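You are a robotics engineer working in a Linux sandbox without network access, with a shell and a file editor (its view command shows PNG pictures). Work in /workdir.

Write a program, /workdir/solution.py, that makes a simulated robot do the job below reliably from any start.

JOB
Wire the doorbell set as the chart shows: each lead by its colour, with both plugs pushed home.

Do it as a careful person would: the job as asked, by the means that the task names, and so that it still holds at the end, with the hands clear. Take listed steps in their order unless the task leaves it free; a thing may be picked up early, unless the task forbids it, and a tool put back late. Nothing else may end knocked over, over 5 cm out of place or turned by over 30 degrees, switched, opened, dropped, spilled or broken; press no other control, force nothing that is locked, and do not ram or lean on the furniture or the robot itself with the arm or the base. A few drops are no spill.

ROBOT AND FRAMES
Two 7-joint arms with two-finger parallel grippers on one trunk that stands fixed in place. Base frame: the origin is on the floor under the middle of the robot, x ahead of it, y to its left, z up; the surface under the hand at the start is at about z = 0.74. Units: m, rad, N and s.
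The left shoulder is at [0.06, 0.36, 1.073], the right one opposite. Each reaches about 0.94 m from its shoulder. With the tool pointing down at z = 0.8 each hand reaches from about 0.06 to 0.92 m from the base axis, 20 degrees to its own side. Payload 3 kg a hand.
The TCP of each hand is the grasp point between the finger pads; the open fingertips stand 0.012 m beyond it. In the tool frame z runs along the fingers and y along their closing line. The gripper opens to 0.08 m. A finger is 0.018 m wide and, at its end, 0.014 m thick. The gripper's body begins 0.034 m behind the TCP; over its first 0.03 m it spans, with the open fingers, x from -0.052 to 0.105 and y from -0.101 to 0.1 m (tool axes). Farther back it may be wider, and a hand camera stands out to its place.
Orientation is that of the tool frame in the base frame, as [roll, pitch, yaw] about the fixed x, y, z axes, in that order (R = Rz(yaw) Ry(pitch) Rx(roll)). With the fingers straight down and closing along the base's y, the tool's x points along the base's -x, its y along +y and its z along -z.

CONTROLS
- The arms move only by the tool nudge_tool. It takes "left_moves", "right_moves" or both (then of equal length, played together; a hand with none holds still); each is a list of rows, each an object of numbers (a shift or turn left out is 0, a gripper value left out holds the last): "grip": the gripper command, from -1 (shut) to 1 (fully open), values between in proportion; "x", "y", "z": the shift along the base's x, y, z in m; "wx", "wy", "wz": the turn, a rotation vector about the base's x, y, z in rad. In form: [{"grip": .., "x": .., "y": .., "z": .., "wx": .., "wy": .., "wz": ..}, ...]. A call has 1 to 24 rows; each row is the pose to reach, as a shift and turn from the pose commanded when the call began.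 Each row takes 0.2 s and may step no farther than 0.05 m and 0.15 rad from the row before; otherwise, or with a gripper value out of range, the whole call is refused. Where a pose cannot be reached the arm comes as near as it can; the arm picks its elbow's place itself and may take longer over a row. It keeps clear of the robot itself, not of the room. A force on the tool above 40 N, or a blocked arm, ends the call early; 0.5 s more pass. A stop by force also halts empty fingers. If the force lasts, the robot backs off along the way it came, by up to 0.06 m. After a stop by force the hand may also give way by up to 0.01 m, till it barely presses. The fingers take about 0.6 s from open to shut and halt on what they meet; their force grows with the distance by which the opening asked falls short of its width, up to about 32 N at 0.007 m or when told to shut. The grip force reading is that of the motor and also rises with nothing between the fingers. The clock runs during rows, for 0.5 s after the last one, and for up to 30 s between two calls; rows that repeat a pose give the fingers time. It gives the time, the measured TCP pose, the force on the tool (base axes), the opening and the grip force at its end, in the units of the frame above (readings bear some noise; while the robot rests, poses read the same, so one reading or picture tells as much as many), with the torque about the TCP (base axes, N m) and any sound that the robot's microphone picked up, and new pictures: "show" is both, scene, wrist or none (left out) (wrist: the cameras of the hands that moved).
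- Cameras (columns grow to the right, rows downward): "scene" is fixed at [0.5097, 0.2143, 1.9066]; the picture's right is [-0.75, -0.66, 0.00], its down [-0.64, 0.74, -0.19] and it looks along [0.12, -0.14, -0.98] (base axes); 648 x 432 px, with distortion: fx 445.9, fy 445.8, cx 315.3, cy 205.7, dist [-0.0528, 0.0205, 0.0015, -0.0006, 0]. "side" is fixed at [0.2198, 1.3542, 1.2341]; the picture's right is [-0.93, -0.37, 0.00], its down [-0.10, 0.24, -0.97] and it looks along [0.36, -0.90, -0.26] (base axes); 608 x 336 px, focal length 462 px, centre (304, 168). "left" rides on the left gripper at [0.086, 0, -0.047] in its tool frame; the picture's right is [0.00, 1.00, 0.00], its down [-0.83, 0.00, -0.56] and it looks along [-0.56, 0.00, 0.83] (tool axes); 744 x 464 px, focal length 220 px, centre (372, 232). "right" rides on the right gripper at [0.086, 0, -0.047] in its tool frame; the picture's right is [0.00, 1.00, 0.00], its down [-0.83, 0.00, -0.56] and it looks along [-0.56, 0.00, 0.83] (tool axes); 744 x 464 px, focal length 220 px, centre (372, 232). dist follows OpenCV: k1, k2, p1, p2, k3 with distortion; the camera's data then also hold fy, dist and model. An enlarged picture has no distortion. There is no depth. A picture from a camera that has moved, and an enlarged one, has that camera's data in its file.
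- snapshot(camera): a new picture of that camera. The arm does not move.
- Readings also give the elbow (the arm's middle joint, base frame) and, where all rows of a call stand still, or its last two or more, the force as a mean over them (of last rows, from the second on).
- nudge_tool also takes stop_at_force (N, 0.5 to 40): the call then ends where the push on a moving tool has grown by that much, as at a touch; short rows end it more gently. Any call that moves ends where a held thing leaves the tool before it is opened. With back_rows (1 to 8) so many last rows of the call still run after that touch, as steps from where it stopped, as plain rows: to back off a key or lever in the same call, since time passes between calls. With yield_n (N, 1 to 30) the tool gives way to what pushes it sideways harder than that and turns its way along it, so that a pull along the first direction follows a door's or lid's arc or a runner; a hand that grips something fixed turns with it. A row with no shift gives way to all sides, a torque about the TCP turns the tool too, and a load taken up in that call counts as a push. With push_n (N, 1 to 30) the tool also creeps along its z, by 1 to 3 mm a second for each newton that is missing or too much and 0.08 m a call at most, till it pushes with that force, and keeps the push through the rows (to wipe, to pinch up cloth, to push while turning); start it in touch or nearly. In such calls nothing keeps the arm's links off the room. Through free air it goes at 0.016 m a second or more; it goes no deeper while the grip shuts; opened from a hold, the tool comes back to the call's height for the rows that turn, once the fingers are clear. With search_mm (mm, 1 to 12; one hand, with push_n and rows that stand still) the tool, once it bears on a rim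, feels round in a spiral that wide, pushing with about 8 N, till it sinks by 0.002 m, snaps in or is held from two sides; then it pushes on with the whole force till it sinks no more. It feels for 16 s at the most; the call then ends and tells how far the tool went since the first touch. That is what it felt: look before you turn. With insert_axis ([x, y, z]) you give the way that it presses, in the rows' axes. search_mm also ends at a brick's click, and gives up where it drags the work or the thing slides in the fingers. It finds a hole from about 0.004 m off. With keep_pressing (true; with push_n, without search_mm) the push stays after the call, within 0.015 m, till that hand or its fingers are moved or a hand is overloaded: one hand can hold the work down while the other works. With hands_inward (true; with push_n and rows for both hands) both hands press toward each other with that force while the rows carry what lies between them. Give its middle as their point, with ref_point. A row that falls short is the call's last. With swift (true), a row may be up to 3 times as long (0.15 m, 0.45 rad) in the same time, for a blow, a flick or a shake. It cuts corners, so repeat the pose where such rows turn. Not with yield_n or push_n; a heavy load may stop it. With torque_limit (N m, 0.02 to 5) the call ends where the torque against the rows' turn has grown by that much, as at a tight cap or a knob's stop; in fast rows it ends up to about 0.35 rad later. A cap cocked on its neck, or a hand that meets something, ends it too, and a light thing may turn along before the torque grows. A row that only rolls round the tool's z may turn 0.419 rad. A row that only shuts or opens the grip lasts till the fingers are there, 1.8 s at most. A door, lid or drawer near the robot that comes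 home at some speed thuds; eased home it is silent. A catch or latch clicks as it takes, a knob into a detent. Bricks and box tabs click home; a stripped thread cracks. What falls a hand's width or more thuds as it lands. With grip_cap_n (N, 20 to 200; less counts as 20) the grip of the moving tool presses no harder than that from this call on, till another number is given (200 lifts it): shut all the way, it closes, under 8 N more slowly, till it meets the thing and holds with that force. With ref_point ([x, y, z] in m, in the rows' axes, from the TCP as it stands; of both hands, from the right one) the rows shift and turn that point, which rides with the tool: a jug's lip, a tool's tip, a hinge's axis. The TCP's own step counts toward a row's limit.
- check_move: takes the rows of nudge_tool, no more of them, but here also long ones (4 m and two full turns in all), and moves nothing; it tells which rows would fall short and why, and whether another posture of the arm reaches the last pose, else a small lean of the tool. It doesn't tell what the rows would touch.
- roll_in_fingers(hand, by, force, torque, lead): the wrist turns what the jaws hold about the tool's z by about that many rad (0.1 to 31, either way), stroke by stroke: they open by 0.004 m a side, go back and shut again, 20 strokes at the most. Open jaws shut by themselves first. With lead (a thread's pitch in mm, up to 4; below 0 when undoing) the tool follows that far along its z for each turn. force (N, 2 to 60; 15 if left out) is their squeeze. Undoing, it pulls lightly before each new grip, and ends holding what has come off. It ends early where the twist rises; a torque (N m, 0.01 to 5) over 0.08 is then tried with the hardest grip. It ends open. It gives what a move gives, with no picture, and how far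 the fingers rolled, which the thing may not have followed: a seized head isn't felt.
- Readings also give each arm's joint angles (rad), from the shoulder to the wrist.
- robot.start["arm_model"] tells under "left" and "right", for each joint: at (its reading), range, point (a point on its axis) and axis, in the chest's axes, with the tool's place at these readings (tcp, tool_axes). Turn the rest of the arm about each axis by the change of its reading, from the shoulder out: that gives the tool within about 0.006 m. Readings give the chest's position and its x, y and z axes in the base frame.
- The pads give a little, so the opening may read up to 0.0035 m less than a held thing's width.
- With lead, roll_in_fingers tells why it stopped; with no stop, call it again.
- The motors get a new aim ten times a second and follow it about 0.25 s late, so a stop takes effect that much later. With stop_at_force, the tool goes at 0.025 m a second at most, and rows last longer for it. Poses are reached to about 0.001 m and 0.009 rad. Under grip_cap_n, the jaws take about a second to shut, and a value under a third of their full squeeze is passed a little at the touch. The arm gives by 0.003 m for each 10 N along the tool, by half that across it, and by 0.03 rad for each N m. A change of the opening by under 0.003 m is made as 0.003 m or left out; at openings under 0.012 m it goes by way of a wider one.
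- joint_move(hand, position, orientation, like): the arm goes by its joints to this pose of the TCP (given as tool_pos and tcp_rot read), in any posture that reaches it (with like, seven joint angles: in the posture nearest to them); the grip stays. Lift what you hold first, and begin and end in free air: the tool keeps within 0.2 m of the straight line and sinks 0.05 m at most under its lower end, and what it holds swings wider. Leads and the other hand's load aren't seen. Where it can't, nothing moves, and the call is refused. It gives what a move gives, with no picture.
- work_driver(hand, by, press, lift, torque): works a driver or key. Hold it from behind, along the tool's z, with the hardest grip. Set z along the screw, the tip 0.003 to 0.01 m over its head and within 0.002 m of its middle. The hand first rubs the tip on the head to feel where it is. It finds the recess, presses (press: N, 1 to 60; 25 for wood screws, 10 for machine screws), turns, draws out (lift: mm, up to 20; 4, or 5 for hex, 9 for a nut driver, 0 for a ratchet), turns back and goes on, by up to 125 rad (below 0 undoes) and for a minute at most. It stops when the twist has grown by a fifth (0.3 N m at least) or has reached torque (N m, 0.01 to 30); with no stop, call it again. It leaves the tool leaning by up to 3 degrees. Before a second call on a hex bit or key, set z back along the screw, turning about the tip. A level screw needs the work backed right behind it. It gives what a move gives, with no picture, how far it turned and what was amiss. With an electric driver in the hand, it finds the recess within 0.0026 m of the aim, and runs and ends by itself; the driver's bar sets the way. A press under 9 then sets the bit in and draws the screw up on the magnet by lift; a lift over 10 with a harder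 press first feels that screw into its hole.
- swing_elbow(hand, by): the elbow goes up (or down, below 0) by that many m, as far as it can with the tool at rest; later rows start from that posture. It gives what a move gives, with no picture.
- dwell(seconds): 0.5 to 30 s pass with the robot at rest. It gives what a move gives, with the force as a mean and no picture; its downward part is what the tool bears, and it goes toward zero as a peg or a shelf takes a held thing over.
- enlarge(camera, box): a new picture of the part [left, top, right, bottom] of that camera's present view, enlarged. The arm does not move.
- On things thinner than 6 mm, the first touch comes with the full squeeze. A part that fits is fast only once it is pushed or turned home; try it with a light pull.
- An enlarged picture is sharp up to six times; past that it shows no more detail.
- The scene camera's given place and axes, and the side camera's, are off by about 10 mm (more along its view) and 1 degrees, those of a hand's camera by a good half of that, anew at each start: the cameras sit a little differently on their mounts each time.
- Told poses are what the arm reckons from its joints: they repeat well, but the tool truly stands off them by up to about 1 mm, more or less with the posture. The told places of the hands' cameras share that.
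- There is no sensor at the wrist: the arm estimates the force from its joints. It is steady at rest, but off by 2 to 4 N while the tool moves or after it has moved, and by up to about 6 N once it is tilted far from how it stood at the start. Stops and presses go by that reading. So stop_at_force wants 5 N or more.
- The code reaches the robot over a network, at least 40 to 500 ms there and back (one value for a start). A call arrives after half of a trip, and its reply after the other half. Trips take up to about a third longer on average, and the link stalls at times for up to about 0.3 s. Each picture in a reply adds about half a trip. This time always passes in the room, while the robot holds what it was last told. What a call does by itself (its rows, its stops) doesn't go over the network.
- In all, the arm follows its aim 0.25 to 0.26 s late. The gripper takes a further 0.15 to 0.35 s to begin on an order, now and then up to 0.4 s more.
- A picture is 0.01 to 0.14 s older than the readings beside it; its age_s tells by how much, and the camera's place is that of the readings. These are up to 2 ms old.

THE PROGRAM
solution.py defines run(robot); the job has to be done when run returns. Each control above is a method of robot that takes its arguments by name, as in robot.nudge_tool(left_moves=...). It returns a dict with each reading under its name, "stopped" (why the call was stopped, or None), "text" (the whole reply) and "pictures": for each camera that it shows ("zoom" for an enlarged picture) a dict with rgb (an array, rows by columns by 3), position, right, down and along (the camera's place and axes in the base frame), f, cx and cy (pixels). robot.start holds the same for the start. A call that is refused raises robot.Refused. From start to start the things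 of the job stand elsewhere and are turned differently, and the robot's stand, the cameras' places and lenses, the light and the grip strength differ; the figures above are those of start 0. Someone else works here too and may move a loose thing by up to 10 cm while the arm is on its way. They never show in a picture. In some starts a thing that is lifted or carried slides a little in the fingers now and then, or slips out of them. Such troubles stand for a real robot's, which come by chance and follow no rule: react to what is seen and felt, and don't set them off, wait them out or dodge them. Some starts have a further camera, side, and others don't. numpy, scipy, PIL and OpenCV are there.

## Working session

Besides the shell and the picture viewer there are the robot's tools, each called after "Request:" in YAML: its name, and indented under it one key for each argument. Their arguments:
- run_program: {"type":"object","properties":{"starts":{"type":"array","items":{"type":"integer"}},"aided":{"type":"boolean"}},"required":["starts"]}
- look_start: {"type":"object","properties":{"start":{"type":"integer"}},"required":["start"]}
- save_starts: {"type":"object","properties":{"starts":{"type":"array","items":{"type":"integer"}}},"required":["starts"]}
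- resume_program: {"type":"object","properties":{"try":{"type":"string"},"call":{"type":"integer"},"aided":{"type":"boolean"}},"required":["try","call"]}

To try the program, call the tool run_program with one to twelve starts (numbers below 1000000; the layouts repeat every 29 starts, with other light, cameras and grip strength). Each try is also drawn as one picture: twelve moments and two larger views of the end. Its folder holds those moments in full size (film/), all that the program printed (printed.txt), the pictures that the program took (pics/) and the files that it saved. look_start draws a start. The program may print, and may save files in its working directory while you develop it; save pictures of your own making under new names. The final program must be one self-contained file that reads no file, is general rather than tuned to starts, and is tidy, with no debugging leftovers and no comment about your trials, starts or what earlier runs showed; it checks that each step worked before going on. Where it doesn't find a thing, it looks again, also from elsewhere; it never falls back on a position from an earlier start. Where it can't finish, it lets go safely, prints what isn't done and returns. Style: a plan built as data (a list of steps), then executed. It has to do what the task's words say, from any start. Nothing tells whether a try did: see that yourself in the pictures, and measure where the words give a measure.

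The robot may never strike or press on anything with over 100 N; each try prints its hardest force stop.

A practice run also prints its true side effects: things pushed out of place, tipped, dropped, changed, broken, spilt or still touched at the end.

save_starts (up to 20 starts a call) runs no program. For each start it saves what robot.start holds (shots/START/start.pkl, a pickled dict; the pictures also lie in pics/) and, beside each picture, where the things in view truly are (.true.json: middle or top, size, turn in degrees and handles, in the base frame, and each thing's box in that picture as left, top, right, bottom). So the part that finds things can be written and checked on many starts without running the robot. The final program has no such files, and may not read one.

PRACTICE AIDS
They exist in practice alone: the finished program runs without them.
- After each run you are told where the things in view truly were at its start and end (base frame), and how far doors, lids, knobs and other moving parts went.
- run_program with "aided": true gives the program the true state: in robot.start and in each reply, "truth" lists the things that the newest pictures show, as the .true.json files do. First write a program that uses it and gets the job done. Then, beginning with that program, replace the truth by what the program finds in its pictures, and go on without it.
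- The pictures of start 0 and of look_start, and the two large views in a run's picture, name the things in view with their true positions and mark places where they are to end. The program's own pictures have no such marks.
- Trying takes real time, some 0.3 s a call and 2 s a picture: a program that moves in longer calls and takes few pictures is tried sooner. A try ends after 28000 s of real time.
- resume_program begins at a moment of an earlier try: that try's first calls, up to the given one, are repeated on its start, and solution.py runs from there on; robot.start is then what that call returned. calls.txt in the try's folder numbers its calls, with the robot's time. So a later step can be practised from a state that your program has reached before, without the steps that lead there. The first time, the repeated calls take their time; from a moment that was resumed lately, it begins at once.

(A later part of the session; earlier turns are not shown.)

```bash
cd /workdir && cat src/f_grasp.py
```

```text
# ---------------------------------------------------------------- planning grasps

#        the width held, the opening beforehand, the least and most gap of a good hold, the tips' height
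WAYS = {"sides": (0.015, 0.030, 0.0115, 0.0165, 0.0043),
        "ends": (0.030, 0.045, 0.0100, 0.0400, 0.0100),
        "cable": (0.006, 0.028, 0.0012, 0.0045, 0.0003)}
FOLDED_LEAD = block(np.linspace(-FOLDED_LENGTH, 0.025, 16), (-0.025, 0.025), 0)


class Grasp:
    """A way to hold a lying thing: `place` and `turn` are those of the fingertips in the thing's frame."""

    def __init__(self, hand, way, place, turn, tilt, cost=0.0):
        self.hand, self.way, self.place, self.turn, self.tilt, self.cost = hand, way, place, turn, tilt, cost
        self.width, self.opening, self.least_gap, self.most_gap, self.tip_height = WAYS[way]

    def pose_at(self, thing):
        """The hand's pose when it holds the thing in this way."""
        pose = np.array([0, 0, 0, thing[3] + self.turn, self.tilt + thing[4] * np.cos(self.turn)])
        lowest = 0.012 * np.cos(self.tilt) + (0.004 if self.way == "ends" else 0.009) * abs(np.sin(self.tilt))
        corner = np.sign(self.tilt) * 0.012 * max(abs(self.tilt) - 0.25, 0)
        pose[:3] = placed(thing, (*self.place, self.tip_height + lowest - PLUG_HALF_WIDTH))
        pose[:2] -= (axes_of(pose) @ (-corner, 0, -0.008))[:2]
        return pose

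    def footprints(self, thing):
        """Points under the open fingertips and on their way as they close."""
        across = np.linspace(self.width / 2 + 0.005, self.opening / 2 + 0.014, 5)
        return placed(self.pose_at(thing), block((-0.009, -0.003, 0.003, 0.009), np.append(across, -across), -0.012))


def plug_grasps(hand, cost=0.0):
    """The grasps that serve to lay a plug elsewhere."""
    for turn, tilt, along in itertools.product((0, np.pi), (0.2, 0.0, -0.2, 0.35), (0, -0.008, 0.008)):
        yield Grasp(hand, "sides", (along, 0), turn, tilt, cost + abs(tilt - 0.1) + 40 * abs(along))
    for side, skew, tilt in itertools.product((-1, 1), (0, -0.2, 0.2, -0.4, 0.4), (0.0, 0.15, 0.3, 0.45)):
        yield Grasp(hand, "ends", (0, 0), side * np.pi / 2 + skew, tilt, cost + 1 + 2 * tilt + 4 * abs(skew))


def cable_grasps(hand, thing, handle, cost):
    """The grasps that take a thing by its cable, at a handle."""
    place = (handle - thing)[:2] @ axes_of(thing)[:2, :2]
    for turn, tilt in itertools.product((0, np.pi), (0.0, 0.2, 0.35)):
        yield Grasp(hand, "cable", place, handle[3] + turn - thing[3], tilt, cost + 3 * tilt)


def fitting_grasps(rig, bench, socket):
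    """The grasps with which a plug can be pushed into a socket."""
    grasps = [Grasp(hand, "sides", (along, 0), 0, 0.33 if bench.has_top(socket) else 0.25, 100 * abs(along + 0.005))
              for hand in SIDES for along in (-0.005, -0.009)]
    return [grasp for grasp in grasps if rig.within_reach(grasp.hand, grasp.pose_at(bench.seat(socket))) is not None]


def fold_in(berth):
    """The pose of the fold of a lead that lies in a berth, which is the pose of the middle between its plugs."""
    return np.append(placed(berth, (-FOLDED_LENGTH, 0, 0)), berth[3:])


def swung(pose, pivot, shift, turn):
    """A pose after a turn about an upright axis through `pivot` and a level shift."""
    place = pivot + shift + axes_of((0, 0, 0, turn, 0))[:2, :2] @ (pose[:2] - pivot)
    return np.array([*place, pose[2], pose[3] + turn, pose[4]])


def crowding(points, plugs, room):
    """How deep the points come into the room around the plugs, in m."""
    depth = 0.0
    for plug in plugs:
        local = np.abs((points - plug[:3]) @ axes_of(plug))
        depth += max(0.0, room - np.linalg.norm(np.maximum(local - (0.022, 0.0075, 0.0075), 0), axis=1).min())
    return depth


def cheapest(options):
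    return min(options, key=lambda option: option[0], default=(np.inf, None, None, None))


class Planner:
    """Chooses grasps and places for one lead.

    `plugs` are all plugs that the hand must keep off, and `misses` are the grasps that were tried
    in vain, each with the hand's pose.
    """

    def __init__(self, rig, bench, layout, colour, plugs, misses):
        self.rig, self.bench, self.layout, self.colour, self.plugs, self.misses = rig, bench, layout, colour, plugs, misses
        self.room = layout.distance_from([other for other in COLOURS if other != colour])
        self.room_from_all = layout.distance_from(COLOURS)

    def reaches(self, grasp, thing, height=0.0):
        return self.rig.within_reach(grasp.hand, moved(grasp.pose_at(thing), z=height)) is not None

    def hindrance(self, grasp, thing):
        """The cost of having the hand at the thing; infinite where it cannot be there."""
        if not self.reaches(grasp, thing):
            return np.inf
        points = placed(grasp.pose_at(thing), hand_points(grasp.opening))
        room = self.bench.clearance(points)
        if room < 0.005:
            return np.inf
        prints = grasp.footprints(thing)
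        cost = 100 * max(0.0, 0.012 - room) + 2500 * crowding(np.vstack([points, prints]), self.plugs, 0.003)
        if grasp.way == "cable":
            jaws = placed(grasp.pose_at(thing), block((-0.009, 0, 0.009), np.linspace(-0.5, 0.5, 9) * grasp.opening, -0.012))
            return (cost + 30 * np.mean(self.room_from_all(prints) < 0.001) + 10 * np.mean(self.room(prints) < 0.005)
                    + 7 * (self.room(jaws).min() < 0.003))
        covered = self.room(placed(thing, block(np.linspace(-0.015, 0.025, 9), 0, 0))).min() < 0.005
        return cost + 3 * np.mean(self.room(prints) < 0.002) + 5 * covered

    def effort(self, grasp, thing):
        pose = grasp.pose_at(thing)
        again = sum(1 + 2 * (missed.hand == grasp.hand and abs(wrapped(tried[3] - pose[3])) < 0.5)
                    for missed, tried in self.misses if missed.way == grasp.way and np.linalg.norm((tried - pose)[:2]) < 0.03)
        return grasp.cost + again + self.hindrance(grasp, thing)

    def winding(self, grasp, thing, goal):
        """The cost of the wrist's turn between two places."""
        start, end = (self.rig.within_reach(grasp.hand, grasp.pose_at(place)) for place in (thing, goal))
        return np.inf if start is None or end is None else 4.0 * (abs(end[3] - start[3]) > 3.3)

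    def ranked(self, grasps, thing):
        """The grasps that can be made, each with its effort, the easiest first."""
        efforts = ((self.effort(grasp, thing), grasp) for grasp in grasps)
        return sorted((entry for entry in efforts if np.isfinite(entry[0])), key=lambda entry: entry[0])

    # ---- the whole lead

    def berths(self, wanted):
        """Places for the folded lead near the wanted one, each with its cost."""
        for x, y, yaw in block((-0.02, 0, 0.02), np.arange(-2, 3) * 0.03, (-0.15, 0, 0.15)):
            berth = moved(wanted, x, y, yaw=yaw)
            yield self.berth_cost(berth) + 25 * np.hypot(x, y) + 2 * abs(yaw), berth

    def halfway_berths(self, hand):
        """Places for the folded lead from which the other hand can take it on, each with its cost."""
        grasp = Grasp(other_than(hand), "cable", (0, 0), 0, 0)
        for x, y, yaw in block(self.bench.face_x - np.arange(0.13, 0.26, 0.03), np.arange(-0.2, 0.21, 0.05), np.arange(-7, 8) * 0.3):
            fold = self.layout.pose((x, y), yaw)
            if all(self.reaches(grasp, moved(fold, x=0.03, y=-0.03 * SIDES[grasp.hand], yaw=-yaw), z) for z in (0, 0.3)):
                berth = np.append(placed(fold, (FOLDED_LENGTH, 0, 0)), fold[3:])
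                yield 6 + self.berth_cost(berth) + 100 * max(0.0, 0.04 - self.room(fold[None, :3])[0]), berth

    def berth_cost(self, berth):
        points, margin = placed(berth, FOLDED_LEAD), self.bench.margin(berth)
        if margin < 0.11 or self.bench.margin(fold_in(berth)) < 0.015 or self.bench.clearance(points) < 0.02:
            return np.inf
        nearness = np.maximum(1 - self.room(points) / 0.035, 0)
        return 4 * nearness.mean() + 2 * nearness[:4].max() + 2 * nearness[-6:].max() + 30 * max(0.0, 0.15 - margin)

    def haul(self, ends, wanted):
        """How to lift the lead by its fold and lay it in the wanted berth, or halfway there.

        Returns the cost, the grasp, the fold and the berth.
        """
        fold, options = self.layout.fold(self.colour, ends), []
        handles = [(np.linalg.norm((handle - fold)[:2]), handle) for handle, _ in self.layout.handles(self.colour, ends)]
        for hand in SIDES:
            grasps = self.ranked((grasp for offset, handle in handles if offset < 0.04
                                  for grasp in cable_grasps(hand, fold, handle, 50 * offset)), fold)
            direct = all(self.reaches(Grasp(hand, "cable", (0, 0), -place[3], 0), place) for place in (wanted, fold_in(wanted)))
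            berths = sorted(self.berths(wanted) if direct else self.halfway_berths(hand), key=lambda entry: entry[0]) if grasps else []
            for effort, grasp in grasps[:12]:
                for cost, berth in berths:
                    if effort > 6 or effort + cost >= cheapest(options)[0]:
                        break
                    if self.reaches(grasp, berth, 0.3):
                        goal = fold_in(berth)
                        options.append((effort + cost + self.hindrance(grasp, goal) + self.winding(grasp, fold, goal) / 4,
                                        grasp, fold, berth))
        return cheapest(options)

    def drag(self, ends, plug=None):
        """How to pull the lead, by the given plug or else by its cable, so that its fold comes to lie free.

        Returns the cost, the grasp, the thing that it holds and the thing's goal.
        """
        bench, fold, options = self.bench, self.layout.fold(self.colour, ends), []
        if plug is None:
            thing, grasps = fold, [grasp for handle, _ in self.layout.handles(self.colour, ends) for hand in SIDES
                                   for grasp in cable_grasps(hand, fold, handle, 12 * np.linalg.norm((handle - fold)[:2]))]
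        else:
            thing, grasps = plug, [grasp for hand in SIDES for grasp in plug_grasps(hand, 3.5)]
        middle = (fold + np.mean(ends, axis=0))[:2] / 2
        for effort, grasp in self.ranked(grasps, thing)[:16]:
            pivot = grasp.pose_at(thing)[:2]
            lever = complex(*(pivot - middle))
            for x, y, _ in block(np.arange(-5, 6) * 0.04, np.arange(-5, 6) * 0.04, 0):
                pulled = lever + complex(x, y)
                turn = np.angle(pulled / lever) * abs(lever) ** 2 / (abs(lever) ** 2 + 0.008)
                goal, new_fold, *new_ends = (swung(pose, pivot, (x, y), turn) for pose in (thing, fold, *ends))
                cost = (effort + 5 * np.hypot(x, y) + 60 * max(0.0, 0.06 - np.hypot(x, y)) + abs(turn)
                        + 30 * max(0.0, abs(lever) - abs(pulled)) + 100 * max(0.0, 0.06 - bench.margin(new_fold))
                        + 60 * max(0.0, 0.11 - bench.clearance(new_fold[None, :3]))
                        + 100 * max(0.0, 0.05 - self.room(new_fold[None, :3])[0]))
                cost += sum(100 * max(0.0, 0.09 - bench.margin(end)) + 100 * max(0.0, 0.04 - bench.clearance(end[None, :3]))
                            for end in new_ends)
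                if cost < cheapest(options)[0] and bench.margin(pivot + (x, y)) > 0.04:
                    options.append((cost + self.hindrance(grasp, goal) + self.winding(grasp, thing, goal), grasp, thing, goal))
        return cheapest(options)

    # ---- one plug

    def spots(self, plug, socket, anchor, used):
        """Places to lay the plug, each with a cost: free, well before the boxes, and reached by pulling the lead."""
        bench, trail = self.bench, placed(plug, (-0.12, 0, 0))
        for x, y, turn in block(bench.face_x - np.arange(0.11, 0.22, 0.02), bench.middle_y + np.arange(-0.45, 0.46, 0.025),
                                np.linspace(-1.2, 1.2, 7)):
            spot = self.layout.pose((x, y), plug[3] + turn)
            rear, pull, shift = placed(spot, (-0.04, 0, 0)), spot[:2] - trail[:2], np.linalg.norm((spot - plug)[:2])
            if bench.margin(rear) > 0.04 and (anchor is None or np.linalg.norm(rear - anchor[:3]) < 0.36):
                around = placed(spot, block((-0.04, -0.02, 0, 0.02), (-0.018, 0, 0.018), 0))
                yield (200 * np.maximum(0.02 - self.room(around), 0).mean() + 100 * crowding(around, self.plugs, 0.035)
                       + 2 * shift + 30 * max(0.0, 0.035 - shift) + 2 * abs(y - bench.sockets[socket, 1])
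                       + 15 * max(0.0, 0.13 - np.linalg.norm(pull)) + abs(wrapped(spot[3] - np.arctan2(pull[1], pull[0])))
                       + 0.4 * abs(turn) + 15 * max(0.0, 0.13 - bench.margin(spot))
                       + sum(2 for other in used if np.linalg.norm((other - spot)[:2]) < 0.045)), spot

    def bring(self, plug, socket, anchor, seen, used):
        """How to get a plug to its socket; `anchor` is the lead's seated plug, if any, and `used` the spots that it had.

        Returns the cost, the grasp, the plug, and the spot to lay it on first, if it needs one.
        """
        seat, fitting = self.bench.seat(socket), fitting_grasps(self.rig, self.bench, socket)
        best = cheapest((self.effort(grasp, plug) + self.winding(grasp, plug, seat)
                         + abs(plug[1] - self.rig.shoulder[grasp.hand][1]), grasp, plug, None) for grasp in fitting if seen)
        if best[0] < 4:
            return best
        grasps = [grasp for hand in SIDES for grasp in plug_grasps(hand) if seen]
        for handle, ways in self.layout.handles(self.colour, [plug] if anchor is None else [plug, anchor]):
            if ways[0] < min(0.2, 1.001 * ways[-1]):
                grasps += [grasp for hand in SIDES for grasp in cable_grasps(hand, plug, handle, 1.5 + 15 * ways[0])]
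        shifts = self.ranked(grasps, plug)
        for cost, spot in sorted(self.spots(plug, socket, anchor, used), key=lambda entry: entry[0]):
            if not shifts or 2 + cost + shifts[0][0] >= best[0]:
                break
            for swing, weight in ((0, 3), (-0.5, 1), (0.5, 1)):
                later = moved(spot, x=0.005, yaw=swing)
                cost += weight * min(1.5, *(self.hindrance(grasp, later) + self.winding(grasp, later, seat) for grasp in fitting[::2]))
            for effort, grasp in shifts[:60]:
                if 2 + cost + effort >= best[0]:
                    break
                slack = 0.36 - np.linalg.norm(grasp.place)
                if anchor is None or np.linalg.norm((grasp.pose_at(spot) - anchor)[:2]) < slack + 0.04:
                    total = 2 + cost + effort + self.hindrance(grasp, spot) + self.winding(grasp, plug, spot)
                    best = cheapest([best, (total, grasp, plug, spot)])
        return best
```

```bash
cd /workdir && cat src/g_job.py src/x_try.py src/dev_rec.py
```

```text
# ---------------------------------------------------------------- handling the leads

class Job:
    """What is known of the leads, and the things that the hands do with them."""

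    def __init__(self, rig, bench):
        self.rig, self.bench = rig, bench
        self.seated = {}
        self.loose = {}
        self.hauls = dict.fromkeys(COLOURS, 0)
        self.relays = []
        self.layout = None
        self.surveyed = None
        self.failures = 0
        self.misses = []
        self.attempt = None

    # ---- looking

    def survey(self):
        """Look at the whole table with both hands and note the loose plugs, unless nothing has been done since."""
        rig, bench = self.rig, self.bench
        if self.surveyed is rig.reply:
            return
        x, ys = ((-0.082, (0.2, 0.5)), (-0.1, (0.18, 0.42)))[self.failures % 2]
        stations = [{hand: np.array([bench.face_x + x, bench.middle_y + side * y, bench.table_z + 0.2, 0, -0.3])
                     for hand, side in SIDES.items()} for y in ys]
        for hand, side in SIDES.items():
            if side * (rig.pose(hand)[1] - bench.middle_y) < ys[0] - 0.01:
                rig.move({hand: [stations[0][hand]]})
        views = rig.look_from(stations[0], opening=OPENING) + rig.look_from(stations[1])
        for hand in SIDES:
            if rig.is_bent_back(hand) or not rig.is_at(hand, stations[1][hand], 4):
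                dev('UNWIND', hand, rig.reply[hand + "_joint angles"])
                rig.unwind(hand)
        if self.layout is None:
            bench.measure_table(views)
        self.layout = Layout(bench, [bench.paint(view) for view in views])
        self.loose = {colour: self.loose_in(views, colour) for colour in COLOURS}
        self.surveyed = rig.reply

    def loose_in(self, views, colour, area=None):
        seats = self.seats(colour)
        if len(seats) == 2:
            return []
        plugs = [plug for plug in lying_plugs(self.bench, views, colour, area)
                 if all(np.linalg.norm((plug - seat)[:2]) > 0.015 for seat in seats)]
        return plugs[:2 - len(seats)]

    def seats(self, colour):
        return [self.bench.seat(socket) for socket, held in self.seated.items() if held == colour]

    def planner(self, colour, plug=None):
        plugs = [*itertools.chain(*self.loose.values()), *map(self.bench.seat, self.seated)]
        return Planner(self.rig, self.bench, self.layout, colour, [other for other in plugs if other is not plug], self.misses)

    def look_at(self, grasp, thing, target, aside, height, pitch):
        """A close view of a target, from over the grasp and by so much toward the hand's own side of the target."""
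        across = axes_of(target)[:, 1]
        across *= aside * np.sign(across @ (self.rig.shoulder[grasp.hand] - target[:3]))
        self.hover(grasp, moved(thing, *across), height, pitch)
        return self.bench.paint(self.rig.close_up(grasp.hand, target[:3], 2.5))

    def locate_plug(self, grasp, colour, plug):
        """Look at a plug from two places, and return its pose."""
        planner = self.planner(colour, plug)
        views = [self.look_at(grasp, plug, plug, 0.06, 0.12, min(grasp.tilt, 0))]
        near = self.loose_in(views, colour, plug[:2] + [[-0.045], [0.045]])
        if not near:
            raise Failure(f"the {colour} plug does not show where it was")
        plug = min(near, key=lambda seen: np.linalg.norm((seen - plug)[:2]))
        if np.isinf(planner.hindrance(grasp, plug)):
            raise Failure(f"the {colour} plug lies otherwise than it seemed")
        views.append(self.look_at(grasp, plug, plug, 0, 0.05, 0.25 if grasp.tilt >= 0 else 0.1))
        plug = measure_plug(views, colour, plug, np.array([0.01, 0.01, 0.006, 0.5, 0.2]))
        dev('close', plug, [round(float(likeness([view], colour, plug)[0]), 2) for view in views])
        if min(likeness([view], colour, plug)[0] for view in views) < 0.4:
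            raise Failure(f"the {colour} plug was not seen clearly")
        flat = self.layout.pose(plug, plug[3])
        if plug[2] < flat[2] + 0.002 and abs(plug[4]) < 0.11:
            plug = measure_plug(views, colour, flat, np.array([0.01, 0.01, 1e-5, 0.5, 1e-4]))
        return plug

    def locate_cable(self, grasp, colour, thing):
        """Look at the place of a cable grasp from two places, and return the thing, moved to fit what shows."""
        thing = self.layout.pose(thing, thing[3])
        handle = self.layout.pose(placed(thing, (*grasp.place, 0)), thing[3] + grasp.turn)
        views = [self.look_at(grasp, thing, handle, aside, height, grasp.tilt) for aside, height in ((0.06, 0.13), (0, 0.085))]
        shift, turn = sight_cable(views, colour, handle, self.layout.eye(handle))
        grasp.turn += turn
        return moved(thing, *shift[:2], z=shift[2] - 0.006 if shift[2] > 0.009 else 0)

    # ---- grasping

    def reachable(self, hand, pose):
        pose = self.rig.within_reach(hand, pose)
        if pose is None:
            raise Failure(f"the {hand} hand cannot reach there")
        return pose

    def stand_aside(self, hand):
        """Bring a hand high over its own end of the table."""
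        bench, side = self.bench, SIDES[hand]
        y = side * min(0.58, 0.62 + side * bench.middle_y)
        pose = np.array([self.rig.shoulder[hand][0] + 0.58, y, bench.table_z + 0.29, 0, 0])
        if not self.rig.is_at(hand, pose, 10):
            self.rig.move({hand: [pose]})

    def hover(self, grasp, thing, height, pitch):
        """Bring the other hand out of the way, and the hand over its grasp."""
        self.stand_aside(other_than(grasp.hand))
        pose = self.reachable(grasp.hand, grasp.pose_at(thing))
        path = self.bench.above_boxes([moved(pose, z=height, pitch=pitch - pose[4])])
        if self.rig.move({grasp.hand: path}, opening=grasp.opening):
            raise Failure(f"the {grasp.hand} hand was stopped on its way")

    def take_hold(self, grasp, thing):
        """Come down on the thing and shut the fingers; for a lying cable they first feel for the table."""
        rig, hand = self.rig, grasp.hand
        pose = self.reachable(hand, grasp.pose_at(thing))
        feeling = grasp.way == "cable" and thing[2] < self.bench.table_z + PLUG_HALF_WIDTH + 0.001
        rig.go(hand, moved(pose, z=0.024))
        stopped = rig.move({hand: [moved(pose, z=0.005 * feeling)]}, step=0.005, stop_at_force=9)
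        if feeling and not stopped:
            stopped = rig.move({hand: [moved(pose, z=-0.005)]}, step=0.0013, stop_at_force=6)
        short = rig.pose(hand)[2] - pose[2]
        dev('down', bool(stopped), round(short, 4), rig.reply[hand + '_wrist_force'])
        if short > 0.004:
            raise Failure("the fingers met something on their way down")
        if short > 0.0015:
            grasp.tip_height += short
        for rise in (0.0016 * feeling, 0.001, 0.001):
            rows = [{"z": rise}] * 2 if rise else []
            if not rig.nudge(**{hand + "_moves": [*rows, {"z": rise, "grip": -1}]}):
                break
            dev('SHUT STOP', rig.reply['stopped'])
        dev('shut', round(rig.pose(hand)[2] - pose[2], 4), rig.gap(hand), rig.reply[hand + '_gripper_force'], rig.reply[hand + '_wrist_force'])
        self.check_hold(grasp)

    def pick_up(self, grasp, colour, thing):
        """Look closely at a plug or a cable, and take hold of it."""
        self.attempt = grasp, grasp.pose_at(thing)
        locate = self.locate_cable if grasp.way == "cable" else self.locate_plug
        self.take_hold(grasp, locate(grasp, colour, thing))

    def check_hold(self, grasp):
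        if not grasp.least_gap < self.rig.gap(grasp.hand) < grasp.most_gap:
            raise Failure("the lead is not squarely between the fingers")

    def carry(self, grasp, path, step=0.018, **options):
        stopped = self.rig.move({grasp.hand: path}, step=step, **options)
        dev('carried', stopped, self.rig.gap(grasp.hand), self.rig.reply[grasp.hand + '_wrist_force'], self.rig.sounds)
        self.check_hold(grasp)
        if stopped:
            raise Failure(f"the lead is caught ({stopped})")

    def lift_over(self, grasp, goal, height, highest=0.14, **options):
        """Lift what the hand holds, take it round clear of the boxes, and bring it to a height above its goal."""
        bench, start, end = self.bench, self.rig.pose(grasp.hand), self.reachable(grasp.hand, grasp.pose_at(goal))
        level = bench.table_z + min(highest, 0.07 + 0.5 * np.linalg.norm((end - start)[:2]))
        path = bench.above_boxes([moved(start, z=level - start[2]), moved(end, z=min(level, bench.table_z + 0.1) - end[2])])
        self.carry(grasp, [*path, moved(end, z=height)], **options)

    def set_down(self, grasp, goal, opening=0.0):
        end = self.reachable(grasp.hand, grasp.pose_at(goal))
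        self.rig.move({grasp.hand: [moved(end, z=0.004 if grasp.way == "cable" else 0.0005)]}, step=0.004, stop_at_force=6)
        self.rig.open_to(grasp.hand, max(opening, grasp.opening))
        self.rise(grasp.hand)

    def rise(self, hand):
        pose, level = self.rig.pose(hand), self.bench.table_z + 0.14
        if pose[2] < level - 0.01:
            self.rig.move({hand: [moved(pose, z=level - pose[2])]}, step=0.02)

    def give_up_hold(self, hand):
        """Put down whatever the hand has lifted, well before the boxes, let go and rise."""
        rig, bench = self.rig, self.bench
        pose, holding = rig.pose(hand), rig.reply[hand + "_gripper_force"] > 5 and rig.gap(hand) > 0.001
        if holding and pose[2] > bench.table_z + 0.034:
            pose[0] = min(pose[0], bench.face_x - 0.14)
            rig.move({hand: [pose, moved(pose, z=bench.table_z + 0.022 - pose[2])]}, step=0.005, stop_at_force=10)
        if holding or rig.gap(hand) < 0.025:
            rig.open_to(hand, max(OPENING, rig.gap(hand) + 0.015))
        self.rise(hand)

    def recover(self, failure):
        """Note a failed attempt and free both hands."""
        dev('FAIL', failure)
        self.misses += [self.attempt] if self.attempt else []
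        self.attempt = self.surveyed = None
        self.failures += 1
        for hand in SIDES:
            self.give_up_hold(hand)

    def persist(self, done, act, tries):
        """Survey the table and act until the survey shows that it is done. Returns whether it is."""
        self.misses, self.failures = [], 0
        for tries_left in range(tries, -1, -1):
            self.attempt = None
            try:
                self.survey()
                if done():
                    return True
                if tries_left:
                    act()
            except Failure as failure:
                self.recover(failure)
        return False

    # ---- laying a lead out

    def lies_in(self, colour, berth):
        """Whether the lead has been laid in its berth; the more often it has been hauled, the less is asked."""
        plugs, hauls = self.loose[colour], self.hauls[colour]
        if not hauls or len(plugs) < 2:
            return hauls >= 6
        distance = max(np.linalg.norm((plug - berth)[:2]) for plug in plugs)
        turn = max(abs(wrapped(plug[3] - berth[3])) for plug in plugs)
        laid = [other for other in COLOURS if other != colour and self.hauls[other]]
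        room = self.layout.distance_from(laid)(np.array(plugs)[:, :3]).min() if laid else np.inf
        apart = np.linalg.norm((plugs[0] - plugs[1])[:2])
        dev('lies', colour, hauls, np.array([distance, turn, room, apart]))
        if hauls >= 3:
            return hauls >= 6 or distance < 0.15 and turn < 1.8
        return distance < 0.125 and turn < 1.2 and room > 0.015 and apart > 0.028

    def drag(self, colour, ends):
        """Pull a lead over the table to where a hand can get at its fold."""
        cost, grasp, thing, goal = cheapest(self.planner(colour, plug).drag(ends, plug) for plug in (None, *self.loose[colour]))
        if np.isinf(cost):
            raise Failure(f"no hand can get at the {colour} lead")
        dev(f'# drag {colour} t={self.rig.reply["time_s"]:.0f}', grasp.pose_at(thing)[[0,1,3]], f'{cost:.1f}', grasp.hand, grasp.way, grasp.tilt, grasp.pose_at(goal)[[0,1,3]])
        self.pick_up(grasp, colour, thing)
        self.lift_over(grasp, goal, 0.018, highest=0.05, step=0.005, stop_at_force=14)
        self.set_down(grasp, goal)

    def haul(self, colour, wanted):
        """Lift the lead by its fold until it hangs free, and lay it down plugs first."""
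        bench, ends = self.bench, self.loose[colour] or [self.layout.thickest(colour)]
        cost, grasp, fold, berth = self.planner(colour).haul(ends, wanted)
        if np.isinf(cost):
            return self.drag(colour, ends)
        dev(f'# haul {colour} t={self.rig.reply["time_s"]:.0f}', fold[[0,1,3]], f'{cost:.1f}', grasp.hand, grasp.tilt, np.round(grasp.place, 3), round(grasp.turn, 1), berth[[0,1,3]])
        self.pick_up(grasp, colour, fold)
        start, end = self.rig.pose(grasp.hand), self.reachable(grasp.hand, grasp.pose_at(fold_in(berth)))
        above = np.append(placed(fold, (0.6 * FOLDED_LENGTH, 0, 0))[:2], (end[2], *start[3:]))
        above[0] = np.clip(above[0], bench.table[0, 0] + 0.13, bench.face_x - 0.08)
        landing, height = np.append(berth[:2], end[2:]), FOLDED_LENGTH + 0.1
        self.carry(grasp, [moved(start, z=0.09), moved(above, z=0.7 * height), moved(above, z=height), moved(landing, z=height)], 0.025)
        self.carry(grasp, [moved(landing, z=FOLDED_LENGTH + 0.015), moved(end, z=0.015)])
        self.set_down(grasp, fold_in(berth), 0.05)
        self.hauls[colour] += 1

    def lay_out(self, colour, berth):
        """Lay a lead folded in a berth."""
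        return self.persist(lambda: self.lies_in(colour, berth), lambda: self.haul(colour, berth), 9)

    # ---- plugging a lead in

    def push(self, grasp, socket):
        """Push the held plug toward the bottom of its socket. Returns whether it snapped in."""
        home = self.reachable(grasp.hand, grasp.pose_at(self.bench.seat(socket)))
        self.rig.sounds.clear()
        stopped = self.rig.move({grasp.hand: [moved(home, x=0.009)]}, step=0.003, stop_at_force=24)
        dev('push', bool(stopped), self.rig.sounds, ((self.rig.pose(grasp.hand) - home) * 1e3).round(1), self.rig.reply[grasp.hand + '_wrist_force'])
        return self.rig.heard("snap")

    def leave_home(self, grasp):
        """Let go of a seated plug while pressing on it, so that it cannot be drawn back."""
        rig, hand = self.rig, grasp.hand
        press = float(np.clip((18 + rig.reply[hand + "_wrist_force"][0]) * GIVE_ACROSS, 0, 0.003))
        stopped = rig.nudge(**{hand + "_moves": [{"x": press / 2}, {"x": press}, {"x": press}, {"x": press, "grip": OPENING / 0.04 - 1}]})
        dev('left', stopped, round(press, 4), rig.gap(hand), rig.sounds)
        if rig.gap(hand) < OPENING - 0.004:
            rig.open_to(hand, OPENING)
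        self.rise(hand)

    def plug_in(self, grasp, socket):
        """Take the held plug to its socket and push it until it snaps in, feeling for the hole if need be."""
        rig, hand, seat = self.rig, grasp.hand, self.bench.seat(socket)
        self.lift_over(grasp, moved(seat, x=-0.03), 0.02)
        rig.move({hand: [self.reachable(hand, grasp.pose_at(moved(seat, x=-0.025)))]}, step=0.005, stop_at_force=12)
        dev('zoom', rig.close_up(hand, seat[:3] - (0.025, 0, 0), 4).focal)
        if not self.push(grasp, socket):
            rig.nudge(**{hand + "_moves": [{}] * 10}, push_n=20, search_mm=5, insert_axis=[1, 0, 0])
            dev('search', rig.sounds, (rig.pose(hand) - grasp.pose_at(seat)) * 1e3, rig.reply[hand + '_wrist_force'], rig.reply['stopped'])
            if not rig.heard("snap"):
                raise Failure("the plug did not snap in")
        self.leave_home(grasp)

    def ends(self, colour, sockets):
        """The lead's loose ends by the socket that each is to go to, so that the lead gets no kink."""
        plugs = list(self.loose[colour])
        free = [socket for socket in sorted(sockets) if socket not in self.seated]
        known = plugs + self.seats(colour)
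        while len(plugs) < len(free):
            plugs.append(self.layout.far_end(colour, known[-1] if known else self.layout.thickest(colour)))
            known.append(plugs[-1])
        if self.relays:
            socket, spot = self.relays[-1]
            return dict(zip(sorted(free, key=lambda other: other != socket),
                            sorted(plugs, key=lambda plug: np.linalg.norm((plug - spot)[:2]))))
        heading = sum(axes_of(plug)[:, 0] for plug in plugs)
        left = np.cross((0, 0, 1), heading) if np.linalg.norm(heading) > 1 else np.array([0, 1, 0])
        return dict(zip(free, sorted(plugs, key=lambda plug: plug[:3] @ left)))

    def advance(self, colour, sockets):
        """Take one loose plug of the lead to its socket, or to a better place to take it from."""
        anchor, options = next(iter(self.seats(colour)), None), []
        for socket, plug in self.ends(colour, sockets).items():
            seen = any(plug is other for other in self.loose[colour])
            used = [spot for bound, spot in self.relays if bound == socket]
            cost, grasp, _, spot = self.planner(colour, plug).bring(plug, socket, anchor, seen, used)
            options.append((cost + 10 * abs(self.bench.sockets[socket, 1] - plug[1]) - 4 * bool(used), grasp, spot, plug, socket))
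        cost, grasp, spot, plug, socket = min(options, key=lambda option: option[0])
        if np.isinf(cost):
            raise Failure(f"no hand can get at the {colour} plug")
        dev(f'# {colour} {socket} t={self.rig.reply["time_s"]:.0f}', plug[[0,1,3]], f'{cost:.1f}', grasp.hand, grasp.way, np.round(grasp.place, 3), round(grasp.turn, 1), grasp.tilt, None if spot is None else spot[[0,1,3]])
        self.pick_up(grasp, colour, plug)
        self.relays.append((socket, moved(self.bench.seat(socket), x=-0.12) if spot is None else spot))
        if spot is None:
            self.plug_in(grasp, socket)
            self.seated[socket] = colour
            self.relays.clear()
        else:
            self.lift_over(grasp, spot, 0.018)
            self.set_down(grasp, spot)

    def wire(self, colour, sockets):
        """Put both plugs of a lead into its sockets."""
        self.relays.clear()
        return self.persist(lambda: len(self.seats(colour)) == 2, lambda: self.advance(colour, sockets), 14)

    # ---- making sure

    def press_home(self, socket):
        """Take hold of a seated plug again and push it as far as it goes. Returns whether it was in its socket."""
        rig, seat = self.rig, self.bench.seat(socket)
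        grasp = min(fitting_grasps(rig, self.bench, socket),
                    key=lambda grasp: grasp.cost + abs(seat[1] - rig.shoulder[grasp.hand][1]))
        dev(f'# press {socket} t={rig.reply["time_s"]:.0f}', grasp.hand)
        try:
            self.hover(grasp, seat, 0.11, grasp.tilt)
            self.take_hold(grasp, seat)
        except Failure as failure:
            dev('FAIL', failure)
            there = rig.gap(grasp.hand) > grasp.least_gap
            rig.open_to(grasp.hand, OPENING)
            self.rise(grasp.hand)
            return there
        self.push(grasp, socket)
        resisted = rig.reply["stopped"] or rig.reply[grasp.hand + "_wrist_force"][0] < -8
        self.leave_home(grasp)
        return bool(resisted)

    def secure(self, wiring):
        """Press every plug home, as later leads may have tugged at it, and plug in again what has come out."""
        for _ in range(3):
            self.seated = {socket: colour for socket, colour in sorted(self.seated.items()) if self.press_home(socket)}
            if len(self.seated) == SOCKET_COUNT:
                return True
            for colour, sockets in wiring.items():
                self.wire(colour, sockets)
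        return len(self.seated) == SOCKET_COUNT

    def withdraw(self):
        for hand in SIDES:
            self.give_up_hold(hand)
            self.stand_aside(hand)
        return True


def make_plan(bench, wiring):
    """The steps of the job, each a method of Job and its arguments.

    No finished lead may come to lie over a loose one. So all leads are first laid side by side, each
    before its own sockets, and each is looked at again before its turn.
    """
    order = sorted(wiring, key=lambda colour: sum(wiring[colour]))
    places = ((-0.13, -0.36, 1.05), (-0.135, 0.03, -1.05), (-0.135, 0.25, -1.05), (-0.075, 0.47, -0.8))
    berths = {colour: np.array([bench.face_x + x, bench.middle_y + y, bench.table_z + PLUG_HALF_WIDTH, yaw, 0])
              for colour, (x, y, yaw) in zip(order, places)}
    right, middle, left, far_left = order
    plan = [("lay_out", colour, berths[colour]) for colour in (far_left, right, left, middle, left)]
    for colour in (middle, left, far_left, right):
        plan += [("lay_out", colour, berths[colour]), ("wire", colour, wiring[colour])]
    return plan + [("secure", wiring), ("withdraw",)]


_LOG=[]
def dev(*a):
    _LOG.append(f'[{len(_REC.log)-1}] '+' '.join(str(x) for x in a))

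def run(robot):
    import pickle, traceback
    global _REC
    np.set_printoptions(precision=3, suppress=True, linewidth=200)
    _REC=rec=_Rec(robot)
    try:
        rig=Rig(rec)
        S,views=find_sockets(rig)
        pickle.dump((S,rig.fix),open('cal.pkl','wb'))
        job=Job(rig,Bench(S))
        wiring={'blue':(5,1),'green':(4,7),'red':(3,0),'white':(2,6)}
        for name,*args in make_plan(job.bench,wiring):
            try:
                if not getattr(job,name)(*args): dev('GAVE UP',name,args[:1])
            except Failure as f: dev('GAVE UP',f)
        print(len(job.seated),'seated')
    except Exception:
        dev(traceback.format_exc())
    finally:
        rec.save(); open('dev.txt','w').write('\n'.join(_LOG)+'\n')

class _Rec:
    def __init__(s, robot):
        import pickle
        s._r = robot; s.start = robot.start; s.Refused = robot.Refused; s.log = [('start', {}, s._strip(robot.start))]
    @staticmethod
    def _strip(rep):
        rep = dict(rep)
        rep['pictures'] = {c: {k: v for k, v in p.items() if k != 'rgb'} for c, p in rep.get('pictures', {}).items()}
        return rep
    def __getattr__(s, name):
        def call(**kw):
            rep = getattr(s._r, name)(**kw)
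            s.log.append((name, kw, s._strip(rep)))
            return rep
        return call
    def save(s):
        import pickle
        pickle.dump(s.log, open('log.pkl', 'wb'))
```

```bash
cd /workdir && cat src/c_sockets.py src/d_bench.py; cat t29.py
```

```text
# ---------------------------------------------------------------- sockets and camera calibration

def brassiness(view):
    return view.rgb @ np.array([0.5, 0.7, -0.4], np.float32)


def fit_ring(view, brass, centre):
    """The centre of the ring near `centre`, its distance judged by its size, or None if it is no ring."""
    angles = np.linspace(0, 2 * np.pi, 48, endpoint=False)
    spokes = np.column_stack([0 * angles, np.cos(angles), np.sin(angles)])
    design = np.column_stack([spokes[:, 1:], np.ones(len(angles))])
    radii = np.arange(0.006, 0.0145, 0.0002)
    for _ in range(3):
        profiles = view.sample(brass, centre + spokes[:, None] * radii[:, None])
        if profiles.min() <= 0 or np.median(profiles[:, 0]) < 1.15 * np.median(profiles[:, -1]):
            return None
        fall = -ndimage.gaussian_filter1d(profiles, 2, axis=1, order=1)
        weight = np.maximum(fall - 0.5 * fall.max(1, keepdims=True), 0) + 1e-9
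        edge = weight @ radii / weight.sum(1)
        good = np.ones(len(edge), bool)
        for _ in range(4):
            circle = np.linalg.lstsq(design[good], edge[good], rcond=None)[0]
            error = np.abs(design @ circle - edge)
            good = error < max(0.0003, 2 * np.median(error))
        centre = view.origin + (centre + (0, *circle[:2]) - view.origin) * RING_RADIUS / circle[2]
    return centre if np.percentile(error, 85) < 0.0005 else None


def find_rings(view, face_xs):
    """The centres of the socket rings on upright faces near the planes x = face_xs."""
    radius = np.hypot(*np.mgrid[-14:15, -14:15]) * 0.001
    template = cv2.GaussianBlur(((radius < RING_RADIUS) & (radius > 0.003)).astype(np.float32), (0, 0), 1.0)
    brass, height, rings = brassiness(view), TABLE_Z + SOCKET_HEIGHT, []
    for x in face_xs:
        plane = grid(x, np.arange(-0.7, 0.7, 0.001), height + np.arange(-0.045, 0.045, 0.001))
        match = cv2.matchTemplate(view.sample(brass, plane), template, cv2.TM_CCOEFF_NORMED)
        for i, j in zip(*np.nonzero((match == ndimage.maximum_filter(match, 15)) & (match > 0.72))):
            ring = fit_ring(view, brass, plane[i + 14, j + 14])
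            if ring is not None and abs(ring[2] - height) < 0.03:
                if all(abs(ring[1] - other[1]) > 0.02 for other in rings):
                    rings.append(ring)
    return rings


def adjust(sightings, fix):
    """Bundle adjustment: the sockets' centres and the cameras' fixes that explain the sightings.

    A sighting is a view and the pixel of a ring in it; `sightings` has a list of them for each socket.
    Returns the centres, the fixes and, for each sighting, its error in pixels.
    """
    hands = list(fix)
    flat = [(index, view, pixel) for index, group in enumerate(sightings) for view, pixel, _ in group]
    socket = np.array([index for index, _, _ in flat])
    camera = np.array([hands.index(view.hand) for _, view, _ in flat])
    origins = np.array([view.told_origin for _, view, _ in flat])
    axes = np.array([view.told_axes for _, view, _ in flat])
    focal = np.array([[view.focal] for _, view, _ in flat])
    seen = np.array([pixel - view.centre for _, view, pixel in flat])

    def errors(unknown):
        fixes, centres = unknown[:12].reshape(2, 6)[camera], unknown[12:].reshape(-1, 3)[socket]
        local = np.einsum("nij,ni->nj", axes, centres - origins) - fixes[:, :3]
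        local = Rotation.from_rotvec(-fixes[:, 3:]).apply(local)
        return np.append(focal * local[:, :2] / local[:, 2:] - seen, unknown[:12] * 10)

    guess = [np.median([ring for _, _, ring in group], axis=0) for group in sightings]
    start = np.concatenate([fix[hand] for hand in hands] + guess)
    best = least_squares(errors, start, x_scale=0.001, loss="soft_l1", f_scale=0.3)
    error = np.linalg.norm(best.fun[:-12].reshape(-1, 2), axis=1)
    return best.x[12:].reshape(-1, 3), dict(zip(hands, best.x[:12].reshape(2, 6))), error


def group_rings(views, face_x, slant):
    """The rings seen at no more than a slant, by socket from right to left; those seen once are dropped."""
    rays = [(view, ring - view.origin) for view in views for ring in find_rings(view, [face_x])]
    rays = [(view, ray) for view, ray in rays if abs(ray[1]) < slant * ray[0]]
    if not rays:
        raise Failure("the sockets were not found again")
    face_x = np.median([view.origin[0] + ray[0] for view, ray in rays])
    rings = [(view, view.origin + ray * (face_x - view.origin[0]) / ray[0]) for view, ray in rays]
    groups = []
    for view, ring in sorted(rings, key=lambda sighting: sighting[1][1]):
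        if not groups or ring[1] - groups[-1][-1][2][1] > 0.018:
            groups.append([])
        groups[-1].append((view, view.project(ring), ring))
    return [group for group in groups if len(group) > 1]


def find_sockets(rig):
    """Look at the row of sockets from several poses and calibrate both cameras on them.

    Returns the sockets' centres, from right to left, and the views.
    """
    for x, y, z in ((0.52, 0.2, 0.92), (0.58, 0.3, 0.92), (0.46, 0.25, 0.95)):
        views = rig.look_from({hand: (x, side * y, z, 0, 0.5) for hand, side in SIDES.items()}, opening=OPENING)
        rings = np.array([ring for view in views for ring in find_rings(view, np.arange(0.6, 0.95, 0.02))])
        if len(rings) >= 6:
            break
    else:
        raise Failure("the sockets were not found")
    face_x = np.median(rings[:, 0])
    along = rings[np.abs(rings[:, 0] - face_x) < 0.03, 1]
    middle_y = (along.min() + along.max()) / 2

    rounds = [[(-0.13, 0.20, 0.88, 0.0, 0.8), (-0.12, 0.19, 0.87, 0.6, 0.4), (-0.11, 0.20, 0.87, 0.0, 0.2),
               (-0.11, 0.28, 0.87, -0.6, 0.4), (-0.12, 0.30, 0.87, 0.0, 0.5)],
              [(-0.16, 0.35, 0.86, 0.3, 0.5), (-0.16, 0.17, 0.86, -0.3, 0.5)],
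              [(-0.10, 0.24, 0.88, 0.2, 0.4), (-0.20, 0.22, 0.86, 0.0, 0.3)]]
    for poses in rounds:
        for x, y, z, yaw, pitch in poses:
            views += rig.look_from({hand: (face_x + x, middle_y + side * y, z, side * yaw, pitch)
                                    for hand, side in SIDES.items()})
        by_hand = [[view for view in views if view.hand == hand] for hand in SIDES]
        for batches, slant in ((by_hand, 1.2), ([views], 2.0)):
            groups = [group for batch in batches for group in group_rings(batch, face_x, slant)]
            sockets, rig.fix, error = adjust(groups, rig.fix)
            face_x = np.median(sockets[:, 0])
            for view in views:
                view.correct(rig.fix[view.hand])
        if len(sockets) == SOCKET_COUNT and np.percentile(error, 80) < 1.2:
            return sockets, views
    raise Failure(f"{len(sockets)} sockets were found instead of {SOCKET_COUNT}")


# ---------------------------------------------------------------- the table, the boxes and the hand

def block(xs, ys, zs):
    return grid(xs, ys, zs).reshape(-1, 3)


def hand_solids(gap):
    """Convex solids that hold what a hand's camera sees of its own hand, in the hand's frame."""
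    fingers = [np.vstack([block((-0.009, 0.009), (side * gap / 2, side * (gap / 2 + 0.015)), -0.012),
                          block((-0.011, 0.011), (side * gap / 2, side * (gap / 2 + 0.020)), 0.010),
                          block((-0.013, 0.013), (side * gap / 2, side * (gap / 2 + 0.038)), 0.035)])
               for side in (1, -1)]
    return fingers + [block((-0.022, 0.022), (-0.1, 0.1), (0.033, 0.06))]


def hand_points(gap):
    """Points on the underside of a hand, in its frame."""
    across = np.linspace(-0.1, 0.1, 21)
    return np.vstack([*hand_solids(gap)[:2], block((-0.018, 0.018), across, 0.034), block((-0.03, 0.03), across, 0.06),
                      block((0.03, 0.053), (-0.02, 0, 0.02), 0.045),
                      block(np.linspace(-0.11, -0.06, 4), (-0.025, 0, 0.025), 0.033)])


class Bench:
    """The table and the row of boxes, as they follow from the sockets."""

    def __init__(self, sockets):
        self.face_x, height = np.median(sockets, axis=0)[::2]
        self.sockets = block(self.face_x, sockets[:, 1], height)
        self.table_z = height - SOCKET_HEIGHT
        self.middle_y = sockets[:, 1].mean()
        self.table = np.array([[self.face_x - 0.25, self.middle_y - 0.45], [self.face_x, self.middle_y + 0.45]])
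        rows = np.split(sockets[:, 1], np.flatnonzero(np.diff(sockets[:, 1]) > 2 * BOX_HALF_WIDTH) + 1)
        self.boxes, self.tops = [], []
        for ys in rows:
            depth = 2 * BOX_HALF_WIDTH if len(ys) == 1 else WIDE_BOX_DEPTH
            self.boxes.append(block((self.face_x, self.face_x + depth), (ys[0] - BOX_HALF_WIDTH, ys[-1] + BOX_HALF_WIDTH),
                                    (self.table_z, self.table_z + BOX_HEIGHT)))
            if len(ys) == 1:
                self.tops.append(self.boxes[-1] + block((0.006, -0.006), (0.006, -0.006), (BOX_HEIGHT, BOX_TOP_HEIGHT)))
        self.chart_zone = block((self.face_x + 0.13, self.face_x + 0.4), self.middle_y + np.array([-0.4, 0.4]),
                                (self.table_z, self.table_z + 0.3))

    def seat(self, socket):
        """The pose of a plug that is home in a socket."""
        return np.array([*self.sockets[socket] - (PLUG_HALF_LENGTH, 0, 0), 0, 0])

    def has_top(self, socket):
        return any(top[0, 1] < self.sockets[socket, 1] < top[-1, 1] for top in self.tops)

    def plane(self, pitch, height, area=None):
        """A grid of points at a height above the table, or above an area of it."""
        return grid(*(np.arange(*ends, pitch) for ends in np.transpose(self.table if area is None else area)),
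                    self.table_z + height)

    def above_boxes(self, poses):
        """The poses of a hand, raised until the way through them is clear of the boxes."""
        for _ in range(25):
            way = np.linspace(poses[0], poses[-1], 1 + 14 * (len(poses) - 1))
            if all(self.clearance(placed(pose, hand_points(OPENING))) > 0.012 for pose in way):
                break
            poses = [moved(pose, z=0.005) for pose in poses]
        return poses

    def clearance(self, points):
        """The least distance of the points from the boxes and the chart."""
        solids = np.array([*self.boxes, *self.tops, self.chart_zone])
        outside = np.maximum(solids[:, :1] - points, points - solids[:, -1:])
        return np.linalg.norm(np.maximum(outside, 0), axis=2).min()

    def margin(self, point):
        """How far a point is inside the table's edges."""
        return min(*(point[:2] - self.table[0]), *(self.table[1] - point[:2]))

    def measure_table(self, views):
        """Find the table's edges in the views."""
        xs, ys = self.face_x + np.arange(-0.5, 0.22, 0.004), self.middle_y + np.arange(-0.9, 0.9, 0.004)
        plane = grid(xs, ys, self.table_z)
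        seen = np.any([view.sample(np.float32(self.tints(view)[-1]), plane) > 0.5 for view in views], axis=0)
        along_x, along_y = xs[seen.sum(1) > 60], ys[seen.sum(0) > 30]
        if len(along_x) and len(along_y):
            self.table = np.array([[along_x[0], along_y[0]], [along_x[-1], along_y[-1]]])

    def tints(self, view):
        """Redness, blueness and lightness against the table; the masks of what is hidden, and of bare table."""
        scale = view.focal / 220
        hand = view.cover([placed(view.hand_pose, solid) for solid in hand_solids(view.gap)], int(3 * scale))
        hidden = hand | view.cover([*self.boxes, *self.tops, self.chart_zone], int(2 * scale))
        logs = np.log(cv2.GaussianBlur(view.rgb, (0, 0), 0.7) + 3)
        tints = np.stack([logs[..., 0] - logs[..., 1], logs[..., 2] - logs[..., 1], logs[..., 1]], -1)
        top = self.table_mask(view) & ~hidden
        red, blue, light = np.moveaxis(tints - np.median(tints[top if top.any() else ...].reshape(-1, 3)[::7], 0), -1, 0)
        bare = (np.abs(red) < 0.13) & (blue - 0.25 * light < 0.22) & ~hidden
        return red, blue, light, ~top, bare

    def table_mask(self, view):
        rows, columns = np.indices(view.rgb.shape[:2]) + 0.5
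        rays = np.stack([columns - view.centre[0], rows - view.centre[1], 0 * rows + view.focal], -1) @ view.axes.T
        spots = view.origin[:2] + rays[..., :2] * (self.table_z - view.origin[2]) / np.minimum(rays[..., 2:], -1e-6)
        return np.all((spots > self.table[0] + 0.002) & (spots < self.table[1] - 0.002), axis=-1)

    def paint(self, view):
        """Give the view its `shares`: for each colour, how far a pixel shows it; NaN where no table would show."""
        red, blue, light, hidden, bare = self.tints(view)
        bare, window = np.float32(bare & ~hidden), (int(0.23 * view.focal),) * 2

        def local(tint):
            return tint - cv2.blur(tint * bare, window) / (cv2.blur(bare, window) + 0.02)

        def over(value, width):
            return np.clip(value / width + 0.5, 0, 1)

        shares = {"red": over(red - 0.35, 0.2),
                  "green": over(-red - 0.30, 0.2) * over(0.38 - blue, 0.1),
                  "blue": over(local(blue - 0.6 * light) - 0.68, 0.16) * over(blue - 0.38, 0.1) * over(-red - 0.08, 0.06)}
        near_blue = cv2.dilate(shares["blue"], np.ones((5, 5), np.uint8))
        shares["white"] = (over(local(blue - 0.25 * light) - 0.18, 0.1) * over(0.2 - np.abs(red + 0.1), 0.1)
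                           * over(local(light) + 0.8, 0.2) * (1 - near_blue))
        view.shares = {name: np.where(hidden, np.nan, share).astype(np.float32) for name, share in shares.items()}
        return view


"""t29.py run_start:call ... : offline plan of haul/drag for all leads at a survey"""
from sv import *
import glob,time
np.set_printoptions(precision=3, suppress=True, linewidth=200)
G=src('a_head','b_robot','c_sockets','d_bench','e_plugs','f_grasp','g_job'); G['dev']=print; globals().update(G)
wiring={'blue':(5,1),'green':(4,7),'red':(3,0),'white':(2,6)}
def job_at(d,call=0):
    a,b=[p for p in surveys(d) if p[1]>=call][0]; a0,b0=surveys(d)[0]
    rig,S,out=views_at(d,[a,b,a0,b0]); rig.__class__=Rig; vs=out[a]+out[b]
    for v in vs+out[a0]+out[b0]: v.__class__=View
    B=Bench(S); J=Job(rig,B); B.measure_table(out[a0]+out[b0]); J.layout=Layout(B,[B.paint(v) for v in vs]); J.loose={k:J.loose_in(vs,k) for k in COLOURS}
    return J,B,S,vs
if __name__=='__main__':
  ims=[]
  for arg in sys.argv[1:]:
    d,*c=arg.split(':'); d='runs/'+d.replace('_','_start')
    J,B,S,vs=job_at(d,int(c[0]) if c else 0)
    im=top(vs,S).copy(); px=lambda p:(int((B.middle_y+0.72-p[1])/0.0018),int((B.face_x+0.1-p[0])/0.0018))
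    for name,col,b in make_plan(B,wiring)[:4]:
        t=time.time(); ends=J.loose[col] or [J.layout.thickest(col)]
        f=J.layout.fold(col,ends); cv2.arrowedLine(im,px(f),px(placed(f,(0.05,0,0))),(0,0,0),1)
        cost,g,h,go=J.planner(col).haul(ends,b); kind='haul'
        if g is None:
            cost,g,h,go=cheapest(J.planner(col,p).drag(ends,p) for p in (None,*J.loose[col])); kind='drag'
            if g is None: print('  ',col,'none'); continue
            cv2.arrowedLine(im,px(g.pose_at(h)),px(g.pose_at(go)),(255,0,255),2)
        elif col=='green': cv2.arrowedLine(im,px(fold_in(go)),px(go),(0,255,255),1)
        p=g.pose_at(h); cv2.line(im,px(placed(p,(0,0.02,-0.01))),px(placed(p,(0,-0.02,-0.01))),(255,0,255),2)
        print(arg,col,kind,round(cost,1),g.hand,g.way,g.tilt,round(time.time()-t,1),end=' | ')
    print(); ims.append(im)
  save('view/a.png',mont(ims,2,sys.argv[1:]))
```

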